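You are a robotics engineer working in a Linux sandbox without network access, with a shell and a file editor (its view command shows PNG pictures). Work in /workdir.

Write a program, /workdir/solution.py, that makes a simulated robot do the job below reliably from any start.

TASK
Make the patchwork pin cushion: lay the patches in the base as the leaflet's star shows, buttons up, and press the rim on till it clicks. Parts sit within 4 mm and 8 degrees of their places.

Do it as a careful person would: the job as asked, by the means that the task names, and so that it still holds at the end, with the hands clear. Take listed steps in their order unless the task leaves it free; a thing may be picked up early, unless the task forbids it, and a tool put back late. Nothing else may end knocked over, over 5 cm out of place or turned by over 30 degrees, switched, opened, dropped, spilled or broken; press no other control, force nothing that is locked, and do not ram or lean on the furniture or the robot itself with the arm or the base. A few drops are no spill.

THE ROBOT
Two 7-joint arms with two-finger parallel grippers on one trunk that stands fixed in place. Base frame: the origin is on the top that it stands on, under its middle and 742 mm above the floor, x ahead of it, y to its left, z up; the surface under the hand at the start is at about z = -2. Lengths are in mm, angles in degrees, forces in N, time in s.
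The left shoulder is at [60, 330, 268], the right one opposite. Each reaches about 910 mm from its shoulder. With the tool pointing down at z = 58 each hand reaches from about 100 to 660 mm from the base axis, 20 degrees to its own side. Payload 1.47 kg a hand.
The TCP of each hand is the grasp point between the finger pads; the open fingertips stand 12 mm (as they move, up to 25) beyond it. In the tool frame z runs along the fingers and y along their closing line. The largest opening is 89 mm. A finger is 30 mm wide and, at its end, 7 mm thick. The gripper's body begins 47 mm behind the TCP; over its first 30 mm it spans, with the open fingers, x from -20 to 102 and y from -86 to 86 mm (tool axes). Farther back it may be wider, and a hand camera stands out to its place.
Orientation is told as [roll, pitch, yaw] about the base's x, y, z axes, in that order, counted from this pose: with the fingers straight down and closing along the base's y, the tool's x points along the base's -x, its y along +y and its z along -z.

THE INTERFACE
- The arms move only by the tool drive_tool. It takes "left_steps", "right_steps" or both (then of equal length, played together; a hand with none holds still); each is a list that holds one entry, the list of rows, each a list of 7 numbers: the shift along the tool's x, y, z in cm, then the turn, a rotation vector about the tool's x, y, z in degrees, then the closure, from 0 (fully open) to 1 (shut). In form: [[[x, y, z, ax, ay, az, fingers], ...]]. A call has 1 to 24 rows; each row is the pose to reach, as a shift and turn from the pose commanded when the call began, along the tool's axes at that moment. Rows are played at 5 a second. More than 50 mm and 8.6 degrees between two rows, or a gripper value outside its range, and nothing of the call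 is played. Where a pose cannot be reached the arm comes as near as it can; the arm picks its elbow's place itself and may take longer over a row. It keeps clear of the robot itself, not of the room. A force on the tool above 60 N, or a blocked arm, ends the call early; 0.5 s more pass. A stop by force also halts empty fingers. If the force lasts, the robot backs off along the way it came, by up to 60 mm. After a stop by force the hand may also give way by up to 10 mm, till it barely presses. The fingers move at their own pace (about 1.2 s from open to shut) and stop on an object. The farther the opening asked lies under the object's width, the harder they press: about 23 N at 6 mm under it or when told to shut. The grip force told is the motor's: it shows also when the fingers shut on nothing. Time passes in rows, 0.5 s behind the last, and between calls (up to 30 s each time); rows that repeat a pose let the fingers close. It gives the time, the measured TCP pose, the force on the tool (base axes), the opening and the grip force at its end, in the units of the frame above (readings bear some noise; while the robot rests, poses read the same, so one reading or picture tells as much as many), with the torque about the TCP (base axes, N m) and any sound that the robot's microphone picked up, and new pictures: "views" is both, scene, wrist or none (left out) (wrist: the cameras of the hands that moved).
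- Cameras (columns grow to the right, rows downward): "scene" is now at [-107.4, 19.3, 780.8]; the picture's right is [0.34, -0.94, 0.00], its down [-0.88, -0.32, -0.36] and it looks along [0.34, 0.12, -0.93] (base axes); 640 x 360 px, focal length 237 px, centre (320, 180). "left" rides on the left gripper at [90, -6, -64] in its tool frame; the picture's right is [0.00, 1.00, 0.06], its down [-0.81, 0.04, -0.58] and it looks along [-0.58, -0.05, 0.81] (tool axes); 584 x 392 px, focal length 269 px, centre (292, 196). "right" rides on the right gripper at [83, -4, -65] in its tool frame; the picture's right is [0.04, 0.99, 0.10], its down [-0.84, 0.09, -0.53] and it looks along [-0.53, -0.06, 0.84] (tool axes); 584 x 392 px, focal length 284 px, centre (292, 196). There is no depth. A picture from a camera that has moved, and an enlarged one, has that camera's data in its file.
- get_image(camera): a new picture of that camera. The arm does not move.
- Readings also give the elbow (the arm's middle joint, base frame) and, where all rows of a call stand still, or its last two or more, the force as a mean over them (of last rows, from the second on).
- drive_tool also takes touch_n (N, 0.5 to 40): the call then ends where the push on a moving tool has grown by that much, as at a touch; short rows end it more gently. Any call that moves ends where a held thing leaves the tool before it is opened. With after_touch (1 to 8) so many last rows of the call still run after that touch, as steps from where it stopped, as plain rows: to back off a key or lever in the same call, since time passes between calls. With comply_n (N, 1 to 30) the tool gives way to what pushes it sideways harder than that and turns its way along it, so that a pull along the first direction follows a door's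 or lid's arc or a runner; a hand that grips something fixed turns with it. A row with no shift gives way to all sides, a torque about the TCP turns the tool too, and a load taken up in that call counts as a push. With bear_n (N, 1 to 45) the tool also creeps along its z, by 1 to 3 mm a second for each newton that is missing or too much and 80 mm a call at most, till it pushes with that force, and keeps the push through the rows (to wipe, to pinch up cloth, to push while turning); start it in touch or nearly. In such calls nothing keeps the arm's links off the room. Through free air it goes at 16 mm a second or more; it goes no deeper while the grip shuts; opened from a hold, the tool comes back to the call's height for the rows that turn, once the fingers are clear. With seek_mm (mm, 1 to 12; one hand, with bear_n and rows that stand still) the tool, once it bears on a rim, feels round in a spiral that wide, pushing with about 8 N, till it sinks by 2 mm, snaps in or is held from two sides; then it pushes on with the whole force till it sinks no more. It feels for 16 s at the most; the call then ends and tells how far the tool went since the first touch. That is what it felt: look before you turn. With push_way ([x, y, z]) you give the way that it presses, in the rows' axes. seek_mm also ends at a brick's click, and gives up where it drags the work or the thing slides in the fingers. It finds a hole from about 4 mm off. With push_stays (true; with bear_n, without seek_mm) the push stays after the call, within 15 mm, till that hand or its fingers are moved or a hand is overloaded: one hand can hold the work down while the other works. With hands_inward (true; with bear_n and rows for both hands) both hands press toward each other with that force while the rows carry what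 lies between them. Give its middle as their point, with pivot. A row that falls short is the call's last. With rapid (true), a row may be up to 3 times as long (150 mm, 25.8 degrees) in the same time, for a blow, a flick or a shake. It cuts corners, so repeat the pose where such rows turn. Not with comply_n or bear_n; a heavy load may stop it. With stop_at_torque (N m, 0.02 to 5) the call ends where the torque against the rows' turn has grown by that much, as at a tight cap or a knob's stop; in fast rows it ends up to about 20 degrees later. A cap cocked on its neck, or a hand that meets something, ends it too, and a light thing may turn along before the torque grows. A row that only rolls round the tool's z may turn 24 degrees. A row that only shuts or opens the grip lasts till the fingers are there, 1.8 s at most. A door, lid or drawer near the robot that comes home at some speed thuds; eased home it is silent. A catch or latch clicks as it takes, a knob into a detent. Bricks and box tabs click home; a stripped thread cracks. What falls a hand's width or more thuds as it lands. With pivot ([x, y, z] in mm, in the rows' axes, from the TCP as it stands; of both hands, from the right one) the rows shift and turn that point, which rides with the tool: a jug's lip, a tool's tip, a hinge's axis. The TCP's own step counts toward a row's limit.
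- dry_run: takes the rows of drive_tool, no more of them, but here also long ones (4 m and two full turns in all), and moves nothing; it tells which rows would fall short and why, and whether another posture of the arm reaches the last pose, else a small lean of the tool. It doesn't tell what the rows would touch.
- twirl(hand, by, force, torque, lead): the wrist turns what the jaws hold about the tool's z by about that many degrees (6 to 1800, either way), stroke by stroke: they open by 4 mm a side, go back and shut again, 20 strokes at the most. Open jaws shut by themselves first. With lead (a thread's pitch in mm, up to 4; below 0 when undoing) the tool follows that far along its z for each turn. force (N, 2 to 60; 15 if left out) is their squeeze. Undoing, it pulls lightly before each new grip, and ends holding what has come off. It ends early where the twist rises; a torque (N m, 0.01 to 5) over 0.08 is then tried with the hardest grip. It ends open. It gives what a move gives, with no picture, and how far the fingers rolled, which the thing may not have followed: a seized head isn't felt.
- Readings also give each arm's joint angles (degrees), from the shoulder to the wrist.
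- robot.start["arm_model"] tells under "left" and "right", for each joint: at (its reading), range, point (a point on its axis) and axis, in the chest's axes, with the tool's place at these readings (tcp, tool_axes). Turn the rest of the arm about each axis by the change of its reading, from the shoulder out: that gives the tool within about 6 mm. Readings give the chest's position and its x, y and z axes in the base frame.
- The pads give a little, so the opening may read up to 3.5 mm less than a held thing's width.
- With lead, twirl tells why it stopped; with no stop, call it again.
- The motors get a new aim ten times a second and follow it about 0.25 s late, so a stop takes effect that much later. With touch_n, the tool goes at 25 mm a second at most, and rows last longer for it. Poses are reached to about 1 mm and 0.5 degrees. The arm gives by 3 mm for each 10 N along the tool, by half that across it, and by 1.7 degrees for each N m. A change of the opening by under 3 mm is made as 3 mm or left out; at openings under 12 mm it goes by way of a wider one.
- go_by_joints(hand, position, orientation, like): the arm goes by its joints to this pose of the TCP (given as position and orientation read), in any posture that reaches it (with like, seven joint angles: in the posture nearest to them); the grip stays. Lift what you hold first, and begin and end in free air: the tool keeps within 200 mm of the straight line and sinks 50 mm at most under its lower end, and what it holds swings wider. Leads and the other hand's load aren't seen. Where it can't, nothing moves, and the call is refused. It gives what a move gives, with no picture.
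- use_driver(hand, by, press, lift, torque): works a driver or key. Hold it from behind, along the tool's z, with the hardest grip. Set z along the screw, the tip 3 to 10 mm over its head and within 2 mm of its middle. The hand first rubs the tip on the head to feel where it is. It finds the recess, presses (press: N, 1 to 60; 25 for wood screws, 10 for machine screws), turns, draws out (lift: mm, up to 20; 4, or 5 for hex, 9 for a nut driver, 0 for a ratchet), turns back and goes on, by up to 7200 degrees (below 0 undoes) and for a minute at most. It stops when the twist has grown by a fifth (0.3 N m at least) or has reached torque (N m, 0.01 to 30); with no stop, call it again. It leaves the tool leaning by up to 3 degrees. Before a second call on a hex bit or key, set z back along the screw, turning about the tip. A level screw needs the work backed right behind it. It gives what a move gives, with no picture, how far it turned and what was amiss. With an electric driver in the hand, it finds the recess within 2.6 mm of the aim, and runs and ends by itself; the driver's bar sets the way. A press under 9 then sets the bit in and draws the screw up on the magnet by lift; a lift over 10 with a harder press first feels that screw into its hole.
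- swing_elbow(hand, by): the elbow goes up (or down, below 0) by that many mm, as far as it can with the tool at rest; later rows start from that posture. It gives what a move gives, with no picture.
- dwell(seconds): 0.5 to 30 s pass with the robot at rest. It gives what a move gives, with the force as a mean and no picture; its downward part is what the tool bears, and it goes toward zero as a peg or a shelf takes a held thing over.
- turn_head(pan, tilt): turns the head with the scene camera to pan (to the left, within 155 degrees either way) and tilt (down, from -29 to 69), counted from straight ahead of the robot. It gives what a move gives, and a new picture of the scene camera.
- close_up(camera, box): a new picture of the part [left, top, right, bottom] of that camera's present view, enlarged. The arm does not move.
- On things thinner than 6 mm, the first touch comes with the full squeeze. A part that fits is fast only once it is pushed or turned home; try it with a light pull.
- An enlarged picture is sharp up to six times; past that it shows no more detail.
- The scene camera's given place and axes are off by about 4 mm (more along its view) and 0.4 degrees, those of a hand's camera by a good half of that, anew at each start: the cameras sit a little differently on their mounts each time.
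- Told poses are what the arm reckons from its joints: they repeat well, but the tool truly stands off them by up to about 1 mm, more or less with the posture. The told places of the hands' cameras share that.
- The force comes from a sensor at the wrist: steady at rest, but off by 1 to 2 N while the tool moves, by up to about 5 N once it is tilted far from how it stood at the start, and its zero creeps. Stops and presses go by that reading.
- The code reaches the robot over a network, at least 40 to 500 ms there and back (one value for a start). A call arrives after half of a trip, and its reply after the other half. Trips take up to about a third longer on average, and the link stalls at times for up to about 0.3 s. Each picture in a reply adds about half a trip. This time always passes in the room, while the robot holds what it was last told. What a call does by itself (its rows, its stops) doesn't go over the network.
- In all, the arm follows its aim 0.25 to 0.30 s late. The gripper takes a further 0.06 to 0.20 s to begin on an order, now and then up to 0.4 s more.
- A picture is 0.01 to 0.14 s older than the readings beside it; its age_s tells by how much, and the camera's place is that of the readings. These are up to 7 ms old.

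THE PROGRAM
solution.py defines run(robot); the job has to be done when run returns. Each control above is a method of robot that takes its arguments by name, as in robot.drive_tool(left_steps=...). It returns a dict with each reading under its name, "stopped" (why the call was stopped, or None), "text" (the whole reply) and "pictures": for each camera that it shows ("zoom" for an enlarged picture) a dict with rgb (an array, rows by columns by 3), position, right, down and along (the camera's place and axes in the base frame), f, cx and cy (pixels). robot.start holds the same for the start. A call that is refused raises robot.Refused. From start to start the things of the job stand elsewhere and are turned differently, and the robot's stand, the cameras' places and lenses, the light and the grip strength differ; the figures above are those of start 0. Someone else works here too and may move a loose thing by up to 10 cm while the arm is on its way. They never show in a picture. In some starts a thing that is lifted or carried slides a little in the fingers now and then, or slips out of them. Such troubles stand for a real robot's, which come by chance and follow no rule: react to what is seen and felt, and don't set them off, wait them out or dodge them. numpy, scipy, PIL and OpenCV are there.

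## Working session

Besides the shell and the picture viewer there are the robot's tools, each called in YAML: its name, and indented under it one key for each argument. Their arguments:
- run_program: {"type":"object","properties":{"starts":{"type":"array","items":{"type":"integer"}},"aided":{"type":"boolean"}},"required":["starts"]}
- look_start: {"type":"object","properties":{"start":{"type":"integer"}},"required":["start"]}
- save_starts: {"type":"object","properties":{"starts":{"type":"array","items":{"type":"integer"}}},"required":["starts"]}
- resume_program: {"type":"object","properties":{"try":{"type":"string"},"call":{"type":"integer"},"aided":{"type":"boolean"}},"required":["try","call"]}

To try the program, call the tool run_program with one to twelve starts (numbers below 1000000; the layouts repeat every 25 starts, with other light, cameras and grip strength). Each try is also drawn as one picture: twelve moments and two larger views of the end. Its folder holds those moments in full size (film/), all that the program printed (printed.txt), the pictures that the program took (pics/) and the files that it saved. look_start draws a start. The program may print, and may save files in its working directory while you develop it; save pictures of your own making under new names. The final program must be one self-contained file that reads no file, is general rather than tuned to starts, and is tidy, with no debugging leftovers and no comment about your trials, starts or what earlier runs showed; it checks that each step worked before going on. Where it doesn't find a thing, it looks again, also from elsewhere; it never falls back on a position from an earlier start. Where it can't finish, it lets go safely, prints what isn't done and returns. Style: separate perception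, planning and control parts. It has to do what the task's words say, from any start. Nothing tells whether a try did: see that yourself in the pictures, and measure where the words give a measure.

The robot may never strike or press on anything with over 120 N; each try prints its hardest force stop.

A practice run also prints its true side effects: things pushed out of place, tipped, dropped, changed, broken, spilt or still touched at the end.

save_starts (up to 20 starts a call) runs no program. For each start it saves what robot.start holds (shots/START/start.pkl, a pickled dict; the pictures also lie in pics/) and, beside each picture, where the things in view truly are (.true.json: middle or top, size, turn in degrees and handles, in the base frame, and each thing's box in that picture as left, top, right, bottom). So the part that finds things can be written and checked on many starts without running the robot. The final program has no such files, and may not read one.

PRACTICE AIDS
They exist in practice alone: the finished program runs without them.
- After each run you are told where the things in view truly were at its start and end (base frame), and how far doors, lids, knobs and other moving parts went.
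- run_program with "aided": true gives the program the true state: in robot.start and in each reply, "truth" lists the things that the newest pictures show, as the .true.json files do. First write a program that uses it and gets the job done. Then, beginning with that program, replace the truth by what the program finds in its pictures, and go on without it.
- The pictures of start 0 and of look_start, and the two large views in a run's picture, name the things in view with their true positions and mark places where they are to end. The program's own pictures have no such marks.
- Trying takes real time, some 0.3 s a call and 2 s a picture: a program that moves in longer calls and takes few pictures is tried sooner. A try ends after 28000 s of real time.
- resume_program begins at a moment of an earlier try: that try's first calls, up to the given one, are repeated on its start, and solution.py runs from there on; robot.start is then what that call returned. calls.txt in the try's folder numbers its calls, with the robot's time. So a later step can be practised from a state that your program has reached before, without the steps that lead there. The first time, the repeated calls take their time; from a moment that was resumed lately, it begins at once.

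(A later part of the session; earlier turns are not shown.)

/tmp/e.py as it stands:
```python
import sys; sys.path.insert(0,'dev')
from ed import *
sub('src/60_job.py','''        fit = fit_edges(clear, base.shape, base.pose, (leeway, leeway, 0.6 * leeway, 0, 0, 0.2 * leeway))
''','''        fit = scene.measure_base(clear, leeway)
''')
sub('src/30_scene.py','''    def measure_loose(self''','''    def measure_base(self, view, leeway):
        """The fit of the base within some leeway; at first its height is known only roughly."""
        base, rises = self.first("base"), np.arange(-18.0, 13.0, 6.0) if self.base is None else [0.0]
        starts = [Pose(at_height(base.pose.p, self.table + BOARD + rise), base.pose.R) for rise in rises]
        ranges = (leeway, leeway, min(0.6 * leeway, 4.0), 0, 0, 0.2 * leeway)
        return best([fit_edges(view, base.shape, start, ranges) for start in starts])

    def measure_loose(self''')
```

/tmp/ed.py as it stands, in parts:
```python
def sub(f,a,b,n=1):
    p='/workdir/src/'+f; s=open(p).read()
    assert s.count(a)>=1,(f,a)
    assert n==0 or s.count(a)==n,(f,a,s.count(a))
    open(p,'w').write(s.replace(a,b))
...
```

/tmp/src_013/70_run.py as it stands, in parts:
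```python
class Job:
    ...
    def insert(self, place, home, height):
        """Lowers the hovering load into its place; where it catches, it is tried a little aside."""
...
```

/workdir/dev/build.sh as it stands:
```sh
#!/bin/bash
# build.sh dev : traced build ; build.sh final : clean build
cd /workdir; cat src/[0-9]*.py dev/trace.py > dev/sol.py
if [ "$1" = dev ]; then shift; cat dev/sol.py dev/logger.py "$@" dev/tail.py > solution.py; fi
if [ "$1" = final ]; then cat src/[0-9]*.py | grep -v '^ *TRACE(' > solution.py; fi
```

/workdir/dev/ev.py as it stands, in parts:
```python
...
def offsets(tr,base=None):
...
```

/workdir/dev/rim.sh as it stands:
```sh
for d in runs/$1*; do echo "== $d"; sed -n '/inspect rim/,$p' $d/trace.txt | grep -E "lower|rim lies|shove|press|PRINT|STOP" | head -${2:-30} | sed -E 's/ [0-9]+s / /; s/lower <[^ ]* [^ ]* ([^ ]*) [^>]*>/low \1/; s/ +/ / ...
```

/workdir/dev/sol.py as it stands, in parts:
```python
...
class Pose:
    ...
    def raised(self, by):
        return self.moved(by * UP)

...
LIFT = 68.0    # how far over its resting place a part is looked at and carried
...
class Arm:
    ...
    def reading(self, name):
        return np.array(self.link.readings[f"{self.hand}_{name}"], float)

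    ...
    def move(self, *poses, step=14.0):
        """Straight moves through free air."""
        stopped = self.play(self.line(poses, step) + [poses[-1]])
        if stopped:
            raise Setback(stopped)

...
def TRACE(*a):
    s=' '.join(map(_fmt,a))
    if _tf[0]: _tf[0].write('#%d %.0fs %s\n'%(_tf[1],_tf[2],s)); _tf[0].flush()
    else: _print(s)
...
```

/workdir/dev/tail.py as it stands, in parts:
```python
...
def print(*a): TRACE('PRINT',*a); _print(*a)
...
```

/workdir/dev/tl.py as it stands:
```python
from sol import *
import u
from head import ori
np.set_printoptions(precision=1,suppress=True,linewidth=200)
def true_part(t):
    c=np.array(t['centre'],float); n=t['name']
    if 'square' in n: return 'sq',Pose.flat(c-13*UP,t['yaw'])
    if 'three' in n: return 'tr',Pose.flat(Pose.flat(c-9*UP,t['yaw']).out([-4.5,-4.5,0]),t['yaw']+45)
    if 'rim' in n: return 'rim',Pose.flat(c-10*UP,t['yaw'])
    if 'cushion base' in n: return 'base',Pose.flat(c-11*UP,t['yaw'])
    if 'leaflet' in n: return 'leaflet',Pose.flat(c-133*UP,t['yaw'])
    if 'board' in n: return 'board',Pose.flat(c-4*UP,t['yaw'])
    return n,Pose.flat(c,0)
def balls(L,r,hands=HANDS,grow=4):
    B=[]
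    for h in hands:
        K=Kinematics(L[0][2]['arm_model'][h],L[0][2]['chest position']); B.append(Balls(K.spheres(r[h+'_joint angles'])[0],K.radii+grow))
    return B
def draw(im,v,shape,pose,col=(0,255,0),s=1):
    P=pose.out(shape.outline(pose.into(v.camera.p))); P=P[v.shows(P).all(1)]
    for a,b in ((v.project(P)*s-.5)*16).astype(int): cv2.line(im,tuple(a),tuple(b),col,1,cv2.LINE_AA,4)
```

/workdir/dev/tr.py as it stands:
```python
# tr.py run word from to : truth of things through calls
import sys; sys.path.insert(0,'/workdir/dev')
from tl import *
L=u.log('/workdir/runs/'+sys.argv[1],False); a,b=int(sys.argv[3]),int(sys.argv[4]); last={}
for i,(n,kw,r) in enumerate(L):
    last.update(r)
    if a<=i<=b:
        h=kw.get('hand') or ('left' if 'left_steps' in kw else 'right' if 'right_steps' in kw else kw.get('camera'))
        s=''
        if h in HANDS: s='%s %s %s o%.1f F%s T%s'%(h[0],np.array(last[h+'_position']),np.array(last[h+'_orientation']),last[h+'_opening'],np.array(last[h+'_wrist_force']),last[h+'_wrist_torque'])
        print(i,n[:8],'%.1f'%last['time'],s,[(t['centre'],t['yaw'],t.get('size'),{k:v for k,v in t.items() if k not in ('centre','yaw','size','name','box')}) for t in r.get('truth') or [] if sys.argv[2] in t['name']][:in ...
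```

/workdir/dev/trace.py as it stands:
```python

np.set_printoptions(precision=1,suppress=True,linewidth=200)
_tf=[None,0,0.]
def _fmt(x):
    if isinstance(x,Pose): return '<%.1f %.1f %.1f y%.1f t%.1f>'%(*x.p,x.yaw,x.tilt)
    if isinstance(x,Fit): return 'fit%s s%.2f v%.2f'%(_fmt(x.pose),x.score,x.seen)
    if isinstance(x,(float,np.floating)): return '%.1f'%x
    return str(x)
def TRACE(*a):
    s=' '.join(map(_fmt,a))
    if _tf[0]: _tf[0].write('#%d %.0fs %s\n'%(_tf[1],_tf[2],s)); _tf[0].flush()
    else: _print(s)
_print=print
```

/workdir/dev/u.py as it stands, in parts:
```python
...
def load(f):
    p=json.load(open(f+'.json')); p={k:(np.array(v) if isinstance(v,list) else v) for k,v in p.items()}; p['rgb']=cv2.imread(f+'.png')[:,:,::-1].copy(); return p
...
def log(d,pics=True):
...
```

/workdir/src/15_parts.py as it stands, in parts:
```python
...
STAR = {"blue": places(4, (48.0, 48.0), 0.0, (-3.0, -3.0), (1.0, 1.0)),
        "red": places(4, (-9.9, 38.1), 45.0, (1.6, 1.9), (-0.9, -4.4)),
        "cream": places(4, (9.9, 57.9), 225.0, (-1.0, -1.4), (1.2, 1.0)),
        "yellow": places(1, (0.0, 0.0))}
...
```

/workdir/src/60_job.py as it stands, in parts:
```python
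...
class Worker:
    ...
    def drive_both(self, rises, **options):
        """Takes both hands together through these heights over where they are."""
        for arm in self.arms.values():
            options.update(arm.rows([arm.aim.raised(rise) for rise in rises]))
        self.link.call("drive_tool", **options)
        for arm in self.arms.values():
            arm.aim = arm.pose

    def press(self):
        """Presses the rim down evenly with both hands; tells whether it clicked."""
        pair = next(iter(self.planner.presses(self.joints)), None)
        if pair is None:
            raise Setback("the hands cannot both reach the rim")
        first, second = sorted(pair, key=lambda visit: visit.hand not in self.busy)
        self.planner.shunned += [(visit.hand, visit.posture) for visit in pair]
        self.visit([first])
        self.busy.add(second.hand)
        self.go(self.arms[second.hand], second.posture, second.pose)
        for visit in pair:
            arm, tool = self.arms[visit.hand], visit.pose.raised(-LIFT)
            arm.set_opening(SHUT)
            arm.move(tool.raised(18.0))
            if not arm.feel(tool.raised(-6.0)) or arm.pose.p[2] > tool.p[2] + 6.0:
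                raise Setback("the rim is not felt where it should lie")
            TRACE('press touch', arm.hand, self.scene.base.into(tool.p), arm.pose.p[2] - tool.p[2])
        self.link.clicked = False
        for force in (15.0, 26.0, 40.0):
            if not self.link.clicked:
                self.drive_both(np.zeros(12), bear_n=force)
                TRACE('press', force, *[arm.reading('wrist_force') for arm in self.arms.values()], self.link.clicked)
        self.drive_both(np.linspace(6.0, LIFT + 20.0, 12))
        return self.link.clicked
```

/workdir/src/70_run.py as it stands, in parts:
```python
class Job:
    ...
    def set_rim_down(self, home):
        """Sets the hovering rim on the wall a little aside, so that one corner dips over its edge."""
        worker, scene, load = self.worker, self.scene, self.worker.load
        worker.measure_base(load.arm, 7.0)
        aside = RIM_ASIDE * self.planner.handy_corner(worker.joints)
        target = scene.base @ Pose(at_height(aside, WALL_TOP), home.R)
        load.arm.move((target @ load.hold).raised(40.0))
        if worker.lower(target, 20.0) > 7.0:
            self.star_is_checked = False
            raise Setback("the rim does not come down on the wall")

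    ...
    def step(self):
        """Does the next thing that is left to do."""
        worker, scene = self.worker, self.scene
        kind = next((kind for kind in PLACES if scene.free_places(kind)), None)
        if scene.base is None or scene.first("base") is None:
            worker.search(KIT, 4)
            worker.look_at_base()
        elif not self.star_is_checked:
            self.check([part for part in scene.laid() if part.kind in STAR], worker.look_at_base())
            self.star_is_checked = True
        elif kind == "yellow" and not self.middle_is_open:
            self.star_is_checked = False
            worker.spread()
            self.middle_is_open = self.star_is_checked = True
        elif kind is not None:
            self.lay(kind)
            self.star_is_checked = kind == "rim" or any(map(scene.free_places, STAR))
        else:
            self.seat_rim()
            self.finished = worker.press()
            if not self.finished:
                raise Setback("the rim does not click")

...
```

resume_program:
  try: "028_start22"
  call: 346
  aided: true

```text
start 22: the program ran to its end; ended at 1032 s after 215 calls; force stops 1, the hardest at 66 N; side effects: none; picture: runs/038_start22/film.png
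truly, at the start (base frame, mm): square patch middle [435.0, 235.0, 20.0], turned -83.0 degrees; square patch middle [228.0, 397.0, 20.0], turned -93.0 degrees; square patch middle [434.0, 320.0, 20.0], turned -84.0 degrees; square patch middle [205.0, -322.0, 14.0], turned -30.0 degrees; square patch middle [328.0, 398.0, 20.0], turned -92.0 degrees; three-cornered patch middle [225.0, 322.0, 16.0], turned -85.0 degrees; three-cornered patch middle [228.0, -68.0, 16.0], turned -87.0 degrees; three-cornered patch middle [428.0, 406.0, 16.0], turned -92.0 degrees; three-cornered patch middle [325.0, 324.0, 16.0], turned -84.0 degrees; three-cornered patch middle [233.0, 228.0, 16.0], turned 87.0 degrees; three-cornered patch middle [141.0, -244.0, 8.0], turned -98.0 degrees; three-cornered patch middle [339.0, 230.0, 16.0], turned 89.0 degrees; three-cornered patch middle [444.0, 144.0, 16.0], turned 95.0 degrees; cushion rim middle [432.0, -243.0, 17.0], turned 120.0 degrees; brown project board middle [338.0, 78.0, 3.0], turned -89.0 degrees; pin cushion leaflet middle [625.0, 148.0, 132.0], turned -92.0 degrees
truly, at the end (base frame, mm): square patch middle [307.0, 82.0, 30.0], turned -93.0 degrees; square patch middle [260.0, 133.0, 30.0], turned -3.0 degrees; square patch middle [352.0, 30.0, 30.0], turned -94.0 degrees; square patch middle [254.0, 36.0, 30.0], turned -93.0 degrees; square patch middle [357.0, 128.0, 30.0], turned -93.0 degrees; three-cornered patch middle [262.0, 75.0, 26.0], turned 87.0 degrees; three-cornered patch middle [352.0, 88.0, 26.0], turned -93.0 degrees; three-cornered patch middle [312.0, 38.0, 26.0], turned 177.0 degrees; three-cornered patch middle [301.0, 126.0, 26.0], turned -3.0 degrees; three-cornered patch middle [316.0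, 135.0, 26.0], turned 178.0 degrees; three-cornered patch middle [253.0, 92.0, 26.0], turned -91.0 degrees; three-cornered patch middle [358.0, 70.0, 26.0], turned 87.0 degrees; three-cornered patch middle [294.0, 29.0, 26.0], turned -3.0 degrees; cushion rim middle [306.0, 82.0, 27.0], turned 87.0 degrees
Setback: the rim lies otherwise than planned for
Setback: the rim does not click
Setback: the rim does not click
Setback: the rim does not click
Setback: the rim does not click
Setback: the rim does not click
Setback: the rim does not click
Setback: the rim does not click
Setback: the rim does not click
Setback: the rim does not click
Setback: the rim does not click
Not done: the rim has not clicked; parts not laid: none.
```

```bash
cd /workdir && bash dev/rim.sh 038; grep -m3 ' base fit' runs/038*/trace.txt; python3 dev/ev.py 033 034 035 037 038;  dev/build.sh dev
```

```text
== runs/038_start22
#29 PRINT Setback: the rim lies otherwise than planned for|#42 low -1.4 [-0.4 -0.5 1.8]|#46 rim lies <6.5 4.6 21.1 y-0.1 t5.2>|#51 shove 90.0 4.6 [ -0.1 104.3 39.3] [-0.4 0.4 -0.5]|#54 rim lies <6.8 -1.6 16.4 y-0.0 t3.8>|#58 shove 0.0 6.8 [105.5 0.5 40.1] [ 0.5 -0.1 -0.6]|#61 rim lies <0.5 -1.1 11.3 y-0.1 t0.3>|#67 press touch left [83. 83. 55.2] -0.5|#70 press touch right [-83. -83. 55.2] 0.6|#71 press 15.0 [-4.6 3.2 15. ] [-3.7 -6.2 16.8] False|#72 press 26.0 [-8.8 5.7 25.5] [-3.2 -9.5 24. ] False|#73 press 40.0 [-12.1 9.3 39.1] [ -6.6 -15. 41. ] False|#74 PRINT Setback: the rim does not click|#78 rim lies <1.2 0.6 9.3 y-0.6 t0.1>|#83 press touch left [83. 83. 55.2] -0.6|#85 press touch right [-83. -83. 55.2] -0.0|#86 press 15.0 [-6.5 3.2 15.9] [-4. -5.6 15.8] False|#87 press 26.0 [-8.8 5.5 25.4] [-5.9 -9.6 24.3] False|#88 press 40.0 [-12.5 9.4 39.8] [ -6.9 -17. 40.6] False|#89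 PRINT Setback: the rim does not click|#93 rim lies <0.8 1.0 9.7 y-0.3 t0.5>|#99 press touch left [83. 83. 55.2] -0.6|#101 press touch right [-83. -83. 55.2] -0.2|#102 press 15.0 [-5.9 2.2 13.9] [-2.8 -7.1 15.8] False|#103 press 26.0 [-8.8 5.3 25.9] [-4.9 -9.7 25.5] False|#104 press 40.0 [-13.2 9.4 41.3] [ -6.1 -15.7 40.5] False|#105 PRINT Setback: the rim does not click|#109 rim lies <1.8 -0.2 9.9 y-0.5 t0.1>|#114 press touch left [83. 83. 55.2] -0.8|#116 press touch right [-83. -83. 55.2] -0.2|
#21 567s base fit<292.6 77.6 7.0 y0.8 t0.0> s0.61 v0.86 <2.1 -6.5 14.1 y0.0 t0.0>
#23 570s base fit<292.5 77.8 7.0 y0.8 t0.0> s0.73 v0.65 <-0.0 0.2 -0.0 y0.0 t0.0>
#39 597s base fit<292.2 78.3 6.5 y0.7 t0.0> s0.73 v0.40 <-0.3 0.5 -0.4 y-0.1 t0.0>
033_start19 74 b (1 1 0°) (0 1 0°) (0 2 0°) (1 -0 0°) | r (-1 0 0°) (-2 -1 0°) (-1 1 0°) (-1 2 0°) | c (2 1 1°) (2 1 0°) (2 1 0°) (2 1 -1°) | y (0 1 0°) MAX 2.5
034_start14 74 b (0 1 0°) (0 1 0°) (0 2 0°) (1 1 0°) | r (-2 1 1°) (-2 2 1°) (-2 -1 1°) (-2 2 1°) | c (2 0 -1°) (2 0 0°) (3 -1 0°) (2 -1 0°) | y (-0 -1 0°) MAX 2.7
035_start16 72 b (-0 1 1°) (1 1 0°) (1 1 1°) (1 1 1°) | r (-3 -0 0°) (-3 2 0°) (-2 1 0°) (1 0 0°) | c (0 -1 0°) (1 1 2°) (2 1 1°) (2 0 1°) | y (0 -1 0°) MAX 3.3
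037_start7 75 b (-1 1 0°) (1 1 0°) (1 0 0°) (0 1 0°) | r (-2 1 1°) (-2 1 1°) (-2 -0 1°) (-1 -0 1°) | c (-0 1 0°) (2 2 0°) (2 -0 0°) (-0 0 2°) | y (-0 1 0°) MAX 2.5
038_start22 215 b (1 1 0°) (2 1 0°) (2 1 -1°) (1 1 0°) | r (-4 1 0°) (-3 1 0°) (-3 3 0°) (-2 1 0°) | c (2 0 2°) (4 0 0°) (4 -1 0°) (2 0 1°) | y (0 -1 0°) MAX 4.3
blue [ 0.7  1.  -1.   0.1] [0.6 0.5 0.  0.4]
red [-2.   0.8 -1.   0.4] [1.  0.9 0.  0.5]
cream [ 1.8  0.5 -1.   0.4] [1.  0.8 0.  0.9]
yellow [ 0.  -0.2 -1.   0. ] [0.2 1.  0.  0. ]
```

```bash
cd /workdir && sed -i "s#'src/#'#" /tmp/e.py && python3 /tmp/e.py; cat > /tmp/h.py <<'EOF'
import sys,glob; sys.path.insert(0,'/workdir/dev')
import u
for a in sys.argv[1:]:
  for d in sorted(glob.glob('/workdir/runs/'+a+'*')):
    L=u.log(d,False)
    print(d[14:],[(i,l[0],l[2].get('heard')) for i,l in enumerate(L) if l[2].get('heard')])
EOF
python3 /tmp/h.py 033 034 035 037 038; grep -n STOP runs/038*/trace.txt | cut -c1-200 | head -30; python3 dev/tr.py 038_start22 rim 56 78
```

```text
033_start19 [(67, 'drive_tool', 'snap')]
034_start14 [(67, 'drive_tool', 'snap')]
035_start16 [(65, 'drive_tool', 'snap')]
037_start7 [(68, 'drive_tool', 'snap')]
038_start22 [(70, 'drive_tool', 'snap')]
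100:#194 979s STOP drive_tool stopped in row 3 (right hand): the force on the tool passed its limit at 66 N (the readings are from after the stop); the commanded pose is now the measured one
56 drive_to 627.1 r [413.5  80.   79.8] [   0.3    0.  -179.3] o23.1 F[-0.3  0.  -0.4] T[0.0, -0.04, 0.01] [([299.0, 77.0, 33.0], 91.0, [181.0, 181.0, 20.0], {'tilt': 4, 'foot_top_z': [17.0, 49.0]})] 
57 drive_to 630.1 r [413.4  79.9  45.7] [   0.2    0.  -179.3] o23.1 F[-0.1  0.1 -0.1] T[-0.01, -0.01, 0.0] [([299.0, 77.0, 33.0], 91.0, [181.0, 181.0, 20.0], {'tilt': 4, 'foot_top_z': [17.0, 49.0]})] 
58 drive_to 633.3 r [397.7  80.1  46.6] [   0.2    0.1 -179.3] o23.1 F[ 0.5 -0.1 -0.6] T[0.06, -0.06, 0.0] [([292.0, 78.0, 28.0], 91.0, [181.0, 181.0, 20.0], {'tilt': 0, 'foot_top_z': [18.0, 39.0]})] stopped in row 12 (right hand): the force on the tool changed by as mu
59 drive_to 635.6 r [413.5  78.5 112.7] [  -0.3    0.1 -179.3] o23.1 F[-0.3 -0.1 -0.4] T[0.02, -0.04, 0.0] [([292.0, 78.0, 28.0], 91.0, [181.0, 181.0, 20.0], {'tilt': 0, 'foot_top_z': [19.0, 38.0]})] 
60 go_by_jo 638.4 r [263.5 117.6 187.6] [ -0.2  19.9 120.1] o23.1 F[-0.3 -0.4 -0.5] T[0.05, -0.06, 0.03] [([292.0, 78.0, 28.0], 91.0, [181.0, 181.0, 20.0], {'tilt': 0, 'foot_top_z': [19.0, 38.0]})] 
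61 close_up 638.4 r [263.5 117.6 187.6] [ -0.2  19.9 120.1] o23.1 F[-0.3 -0.4 -0.5] T[0.05, -0.06, 0.03] [([292.0, 78.0, 28.0], 91.0, [181.0, 181.0, 20.0], {'tilt': 0, 'foot_top_z': [19.0, 38.0]})] 
62 go_by_jo 641.4 r [210.5  -6.9 129.6] [ 0.   0.  90.7] o23.1 F[-0.2 -0.1 -0.3] T[0.02, -0.03, 0.01] [([292.0, 78.0, 28.0], 91.0, [181.0, 181.0, 20.0], {'tilt': 0, 'foot_top_z': [19.0, 38.0]})] 
63 go_by_jo 643.9 l [458.5 556.3 281.3] [  11.5    8.4 -157.3] o23.1 F[-0.5 -0.2  0.4] T[0.02, -0.05, 0.03] [([292.0, 78.0, 28.0], 91.0, [181.0, 181.0, 20.0], {'tilt': 0, 'foot_top_z': [19.0, 38.0]})] 
64 go_by_jo 647.1 l [375.  161.8 130.2] [   0.2   -0.1 -134.5] o23.1 F[-0.4 -0.4  0.4] T[0.04, -0.06, 0.02] [([292.0, 78.0, 28.0], 91.0, [181.0, 181.0, 20.0], {'tilt': 0, 'foot_top_z': [19.0, 38.0]})] 
65 drive_to 648.6 l [375.  161.8 130.2] [   0.2   -0.1 -134.5] o0.0 F[-0.4 -0.3  0.2] T[0.03, -0.05, 0.02] [([292.0, 78.0, 28.0], 91.0, [181.0, 181.0, 20.0], {'tilt': 0, 'foot_top_z': [19.0, 38.0]})] 
66 drive_to 650.3 l [374.8 161.6  79.9] [   0.1   -0.1 -134.5] o0.0 F[-0.6 -0.2  0.5] T[0.01, -0.07, 0.03] [([292.0, 78.0, 28.0], 91.0, [181.0, 181.0, 20.0], {'tilt': 0, 'foot_top_z': [19.0, 38.0]})] 
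67 drive_to 653.5 l [375.8 161.4  61.2] [   0.1   -0.1 -134.5] o0.0 F[-0.7 -0.2  1.1] T[0.02, -0.11, 0.02] [([292.0, 78.0, 29.0], 91.0, [181.0, 181.0, 20.0], {'tilt': 1, 'foot_top_z': [17.0, 41.0]})] stopped in row 13 (left hand): the force on the tool changed by as muc
68 drive_to 654.8 r [210.6  -6.7 129.8] [ 0.   0.  90.7] o0.0 F[ 0.   0.  -0.6] T[0.01, -0.01, 0.0] [([292.0, 78.0, 29.0], 91.0, [181.0, 181.0, 20.0], {'tilt': 1, 'foot_top_z': [17.0, 41.0]})] 
69 drive_to 656.5 r [210.4  -6.8  79.8] [ 0.   0.  90.7] o0.0 F[-0.2 -0.1 -0.6] T[0.03, -0.04, 0.0] [([292.0, 78.0, 29.0], 91.0, [181.0, 181.0, 20.0], {'tilt': 1, 'foot_top_z': [17.0, 41.0]})] 
70 drive_to 659.7 r [210.6  -6.5  62.3] [ 0.   0.  90.7] o0.0 F[ 0.1 -0.5 -0.4] T[0.09, 0.03, 0.0] [([293.0, 78.0, 27.0], 91.0, [181.0, 181.0, 20.0], {'tilt': 0, 'foot_top_z': [17.0, 37.0]})] stopped in row 13 (right hand): the force on the tool changed by as mu
71 drive_to 662.7 l [376.7 160.8  60.8] [   0.2   -0.1 -134.6] o0.0 F[-4.6  3.2 15. ] T[0.11, 0.03, -0.06] [([293.0, 78.0, 27.0], 90.0, [181.0, 181.0, 20.0], {'tilt': 0, 'foot_top_z': [17.0, 37.0]})] 
72 drive_to 665.8 l [377.3 160.8  60.7] [   0.1   -0.1 -134.8] o0.0 F[-8.8  5.7 25.5] T[0.14, 0.15, -0.15] [([293.0, 78.0, 27.0], 90.0, [181.0, 181.0, 20.0], {'tilt': 0, 'foot_top_z': [17.0, 37.0]})] 
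73 drive_to 668.8 l [377.9 160.9  60.7] [   0.2   -0.1 -134.9] o0.0 F[-12.1   9.3  39.1] T[0.18, 0.28, -0.27] [([294.0, 78.0, 27.0], 90.0, [181.0, 181.0, 20.0], {'tilt': 0, 'foot_top_z': [17.0, 37.0]})] 
74 drive_to 671.9 l [375.7 161.2 132.4] [   0.2   -0.1 -134.5] o0.0 F[-0.7 -0.2  0.4] T[0.02, -0.09, 0.01] [([294.0, 78.0, 27.0], 90.0, [181.0, 181.0, 20.0], {'tilt': 0, 'foot_top_z': [17.0, 37.0]})] 
75 go_by_jo 675.0 l [419.9 541.7 267.1] [ -0.4  -8.6 -88.3] o0.0 F[-0.6 -0.4  0.6] T[0.06, -0.08, 0.02] [([294.0, 78.0, 27.0], 90.0, [181.0, 181.0, 20.0], {'tilt': 0, 'foot_top_z': [17.0, 37.0]})] 
76 go_by_jo 677.7 l [ 36.  849.2 320. ] [  4.6 -15.5 -16. ] o0.0 F[-1.  -0.2  0.3] T[0.02, -0.11, 0.03] [([294.0, 78.0, 27.0], 90.0, [181.0, 181.0, 20.0], {'tilt': 0, 'foot_top_z': [17.0, 37.0]})] 
77 go_by_jo 681.6 r [272.5  32.7 188.5] [   0.2   20.3 -120. ] o0.0 F[-0.2  0.  -0.5] T[0.03, -0.04, -0.01] [([294.0, 78.0, 27.0], 90.0, [181.0, 181.0, 20.0], {'tilt': 0, 'foot_top_z': [17.0, 37.0]})] 
78 close_up 681.6 r [272.5  32.7 188.5] [   0.2   20.3 -120. ] o0.0 F[-0.2  0.  -0.5] T[0.03, -0.04, -0.01] [([294.0, 78.0, 27.0], 90.0, [181.0, 181.0, 20.0], {'tilt': 0, 'foot_top_z': [17.0, 37.0]})] 
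```

```bash
cd /workdir && cat > /tmp/ts.py <<'EOF'
import sys,glob; sys.path.insert(0,'/workdir/dev')
from ev import *
d=glob.glob('/workdir/runs/'+sys.argv[1]+'*')[0]; L=u.log(d,False); last=None
for i in range(int(sys.argv[2]),len(L),int(sys.argv[3])):
    tr=L[i][2].get('truth'); 
    try: o=tr and offsets(tr)
    except Exception: continue
    if not o: continue
    s=' '.join('%s%d %s'%(k[0],len(o[k]),np.mean(o[k],0)[[0,1,3]]) for k in o if o[k])
    if s!=last: print(i,int(L[i][2].get('time',0)),s)
    last=s
EOF
python3 /tmp/ts.py 038 5 14; python3 /tmp/ts.py 028_start22 150 10
```

```text
5 534 b4 [ 0.9  0.7 -0.2] r4 [-1.3  0.8  0. ] c4 [1.5 0.7 0.8] y1 [0. 1. 0.]
75 675 b4 [0.5 1.  0. ] r4 [-2.1  0.7  0. ] c4 [1.3 0.9 1. ] y1 [0. 1. 0.]
89 713 b4 [ 0.7  1.  -0.2] r4 [-2.1  0.9  0. ] c4 [1.6 0.4 0.8] y1 [1. 1. 0.]
103 747 b4 [ 0.7  0.8 -0.2] r4 [-2.1  0.9  0. ] c4 [1.6 0.6 0.8] y1 [0. 1. 0.]
117 784 b4 [ 1.   0.5 -0.8] r4 [-2.1  1.2 -1. ] c4 [2.3 0.6 0. ] y1 [0. 1. 0.]
131 820 b4 [0.7 1.1 0. ] r4 [-2.4  1.   0. ] c4 [1.7 0.5 0.8] y1 [1. 1. 0.]
145 855 b4 [ 1.2  0.6 -0.2] r4 [-2.1  1.3  0. ] c4 [2.2 0.2 0.8] y1 [-0.  1.  0.]
159 893 b4 [0.6 1.2 0. ] r4 [-3.1  1.1  0. ] c4 [ 1.7 -0.1  1. ] y1 [-0.  1.  0.]
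173 927 b4 [ 0.6  0.7 -0.2] r4 [-2.6  1.4  0. ] c4 [2.2 0.4 0.8] y1 [-0.  1.  0.]
187 962 b4 [0.2 1.1 0. ] r4 [-3.2  1.5  0. ] c4 [1.8 0.1 1. ] y1 [-0.1  1.   0. ]
201 993 b4 [ 0.5  1.1 -0.2] r4 [-3.2  1.3  0. ] c4 [2.1 0.1 0.8] y1 [0.9 1.1 0. ]
215 1032 b4 [ 1.   0.6 -0.2] r4 [-2.9  1.5  0. ] c4 [ 2.8 -0.1  0.8] y1 [ 0.1 -1.   0. ]
150 247 b4 [ 0.6  0.7 -0.2] r1 [-2.  -5.5 -1. ]
160 261 b4 [ 0.9  0.7 -0.2] r2 [-1.9 -5.  -1. ]
170 277 b4 [ 0.6  0.7 -0.2] r2 [-1.9 -5.  -1. ]
180 292 b4 [ 0.6  0.7 -0.5] r3 [-2.3 -4.5 -1. ]
200 324 b4 [ 0.6  0.7 -0.5] r4 [-2.2 -3.7 -1.5]
210 0 b4 [ 0.6  0.7 -0.5] r4 [-2.2 -4.  -1.5]
220 344 b4 [ 0.6  0.7 -0.8] r4 [-1.9 -3.2 -1.8]
240 376 b4 [-0.4  0.4 -0.8] r4 [-2.2 -5.  -1.5]
250 388 b4 [ 0.6  0.7 -0.5] r4 [-1.9 -5.  -1.5] c1 [ 2.5 -0.5  0. ]
260 405 b4 [ 0.6  0.7 -0.5] r4 [-1.9 -5.  -1.5] c2 [ 1.5 -0.   0. ]
270 416 b4 [ 0.9  0.7 -0.2] r4 [-1.9 -5.  -1.5] c2 [ 2.5 -0.   0. ]
280 0 b4 [ 0.9  0.7 -0.2] r4 [-1.9 -5.  -1.5] c3 [1.9 0.1 0. ]
290 0 b4 [ 0.9  0.7 -0.2] r4 [-1.9 -5.  -1.5] c3 [1.9 0.5 0.3]
300 464 b4 [ 0.9  0.7 -0.2] r4 [-1.9 -5.  -1.5] c4 [ 1.3  0.5 -0.2]
310 476 b4 [ 0.9  0.7 -0.2] r4 [-1.9 -5.  -1.5] c4 [1.5 0.7 0.8]
320 491 b4 [ 0.9  0.7 -0.2] r4 [-1.9 -3.  -1. ] c4 [1.5 0.7 0.8]
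340 520 b4 [ 0.9  0.7 -0.2] r4 [-1.3  0.8  0. ] c4 [1.5 0.7 0.8] y1 [ 1. -0.  0.]
360 551 b4 [ 0.9  0.7 -0.2] r4 [-1.3  0.8  0. ] c4 [1.5 0.7 0.8] y1 [0. 1. 0.]
```

```bash
cd /workdir && cat > /tmp/e.py <<'EOF'
import sys; sys.path.insert(0,'dev')
from ed import *
sub('15_parts.py','(1.6, 1.9), (-0.9, -4.4))','(1.6, 1.9), (-0.5, -4.6))')
sub('15_parts.py','(-1.0, -1.4), (1.2, 1.0))','(-1.0, -1.4), (0.6, 1.0))')
sub('60_job.py','''        self.link.clicked = False
        for force in (15.0, 26.0, 40.0):
            if not self.link.clicked:
                self.drive_both(np.zeros(12), bear_n=force)
                TRACE('press', force, *[arm.reading('wrist_force') for arm in self.arms.values()], self.link.clicked)
        self.drive_both(np.linspace(6.0, LIFT + 20.0, 12))
        return self.link.clicked
''','''        for force in (15.0, 26.0, 38.0):
            self.drive_both(np.zeros(12), bear_n=force)
            TRACE('press', force, *[arm.reading('wrist_force') for arm in self.arms.values()], self.link.clicked)
            if self.link.clicked:
                break
        self.drive_both(np.linspace(6.0, LIFT + 20.0, 12))
''')
sub('60_job.py','"""Presses the rim down evenly with both hands; tells whether it clicked."""','"""Presses the rim down evenly with both hands, harder and harder till it clicks."""')
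sub('70_run.py','''            self.finished = worker.press()
''','''            worker.press()
            self.finished = worker.link.clicked
''')
sub('70_run.py','''        load.arm.move((target @ load.hold).raised(40.0))
''','''        load.arm.move((target @ load.hold).raised(40.0))
        worker.link.clicked = False
''')
EOF
python3 /tmp/e.py; dev/build.sh dev; grep -n "measure_base" src/*.py | head -20
```

```text
src/30_scene.py:103:    def measure_base(self, view, leeway):
src/60_job.py:221:    def measure_base(self, arm, leeway):
src/60_job.py:227:        fit = scene.measure_base(clear, leeway)
src/60_job.py:243:        return self.measure_base(self.overlook(), 25.0)
src/60_job.py:288:        self.measure_base(arm, 6.0)
src/70_run.py:36:        worker.measure_base(load.arm, 6.0)
src/70_run.py:42:            worker.measure_base(load.arm, 2.0)
src/70_run.py:54:        worker.measure_base(load.arm, 7.0)
src/70_run.py:78:            self.check([part], worker.measure_base(arm, 3.0))
```

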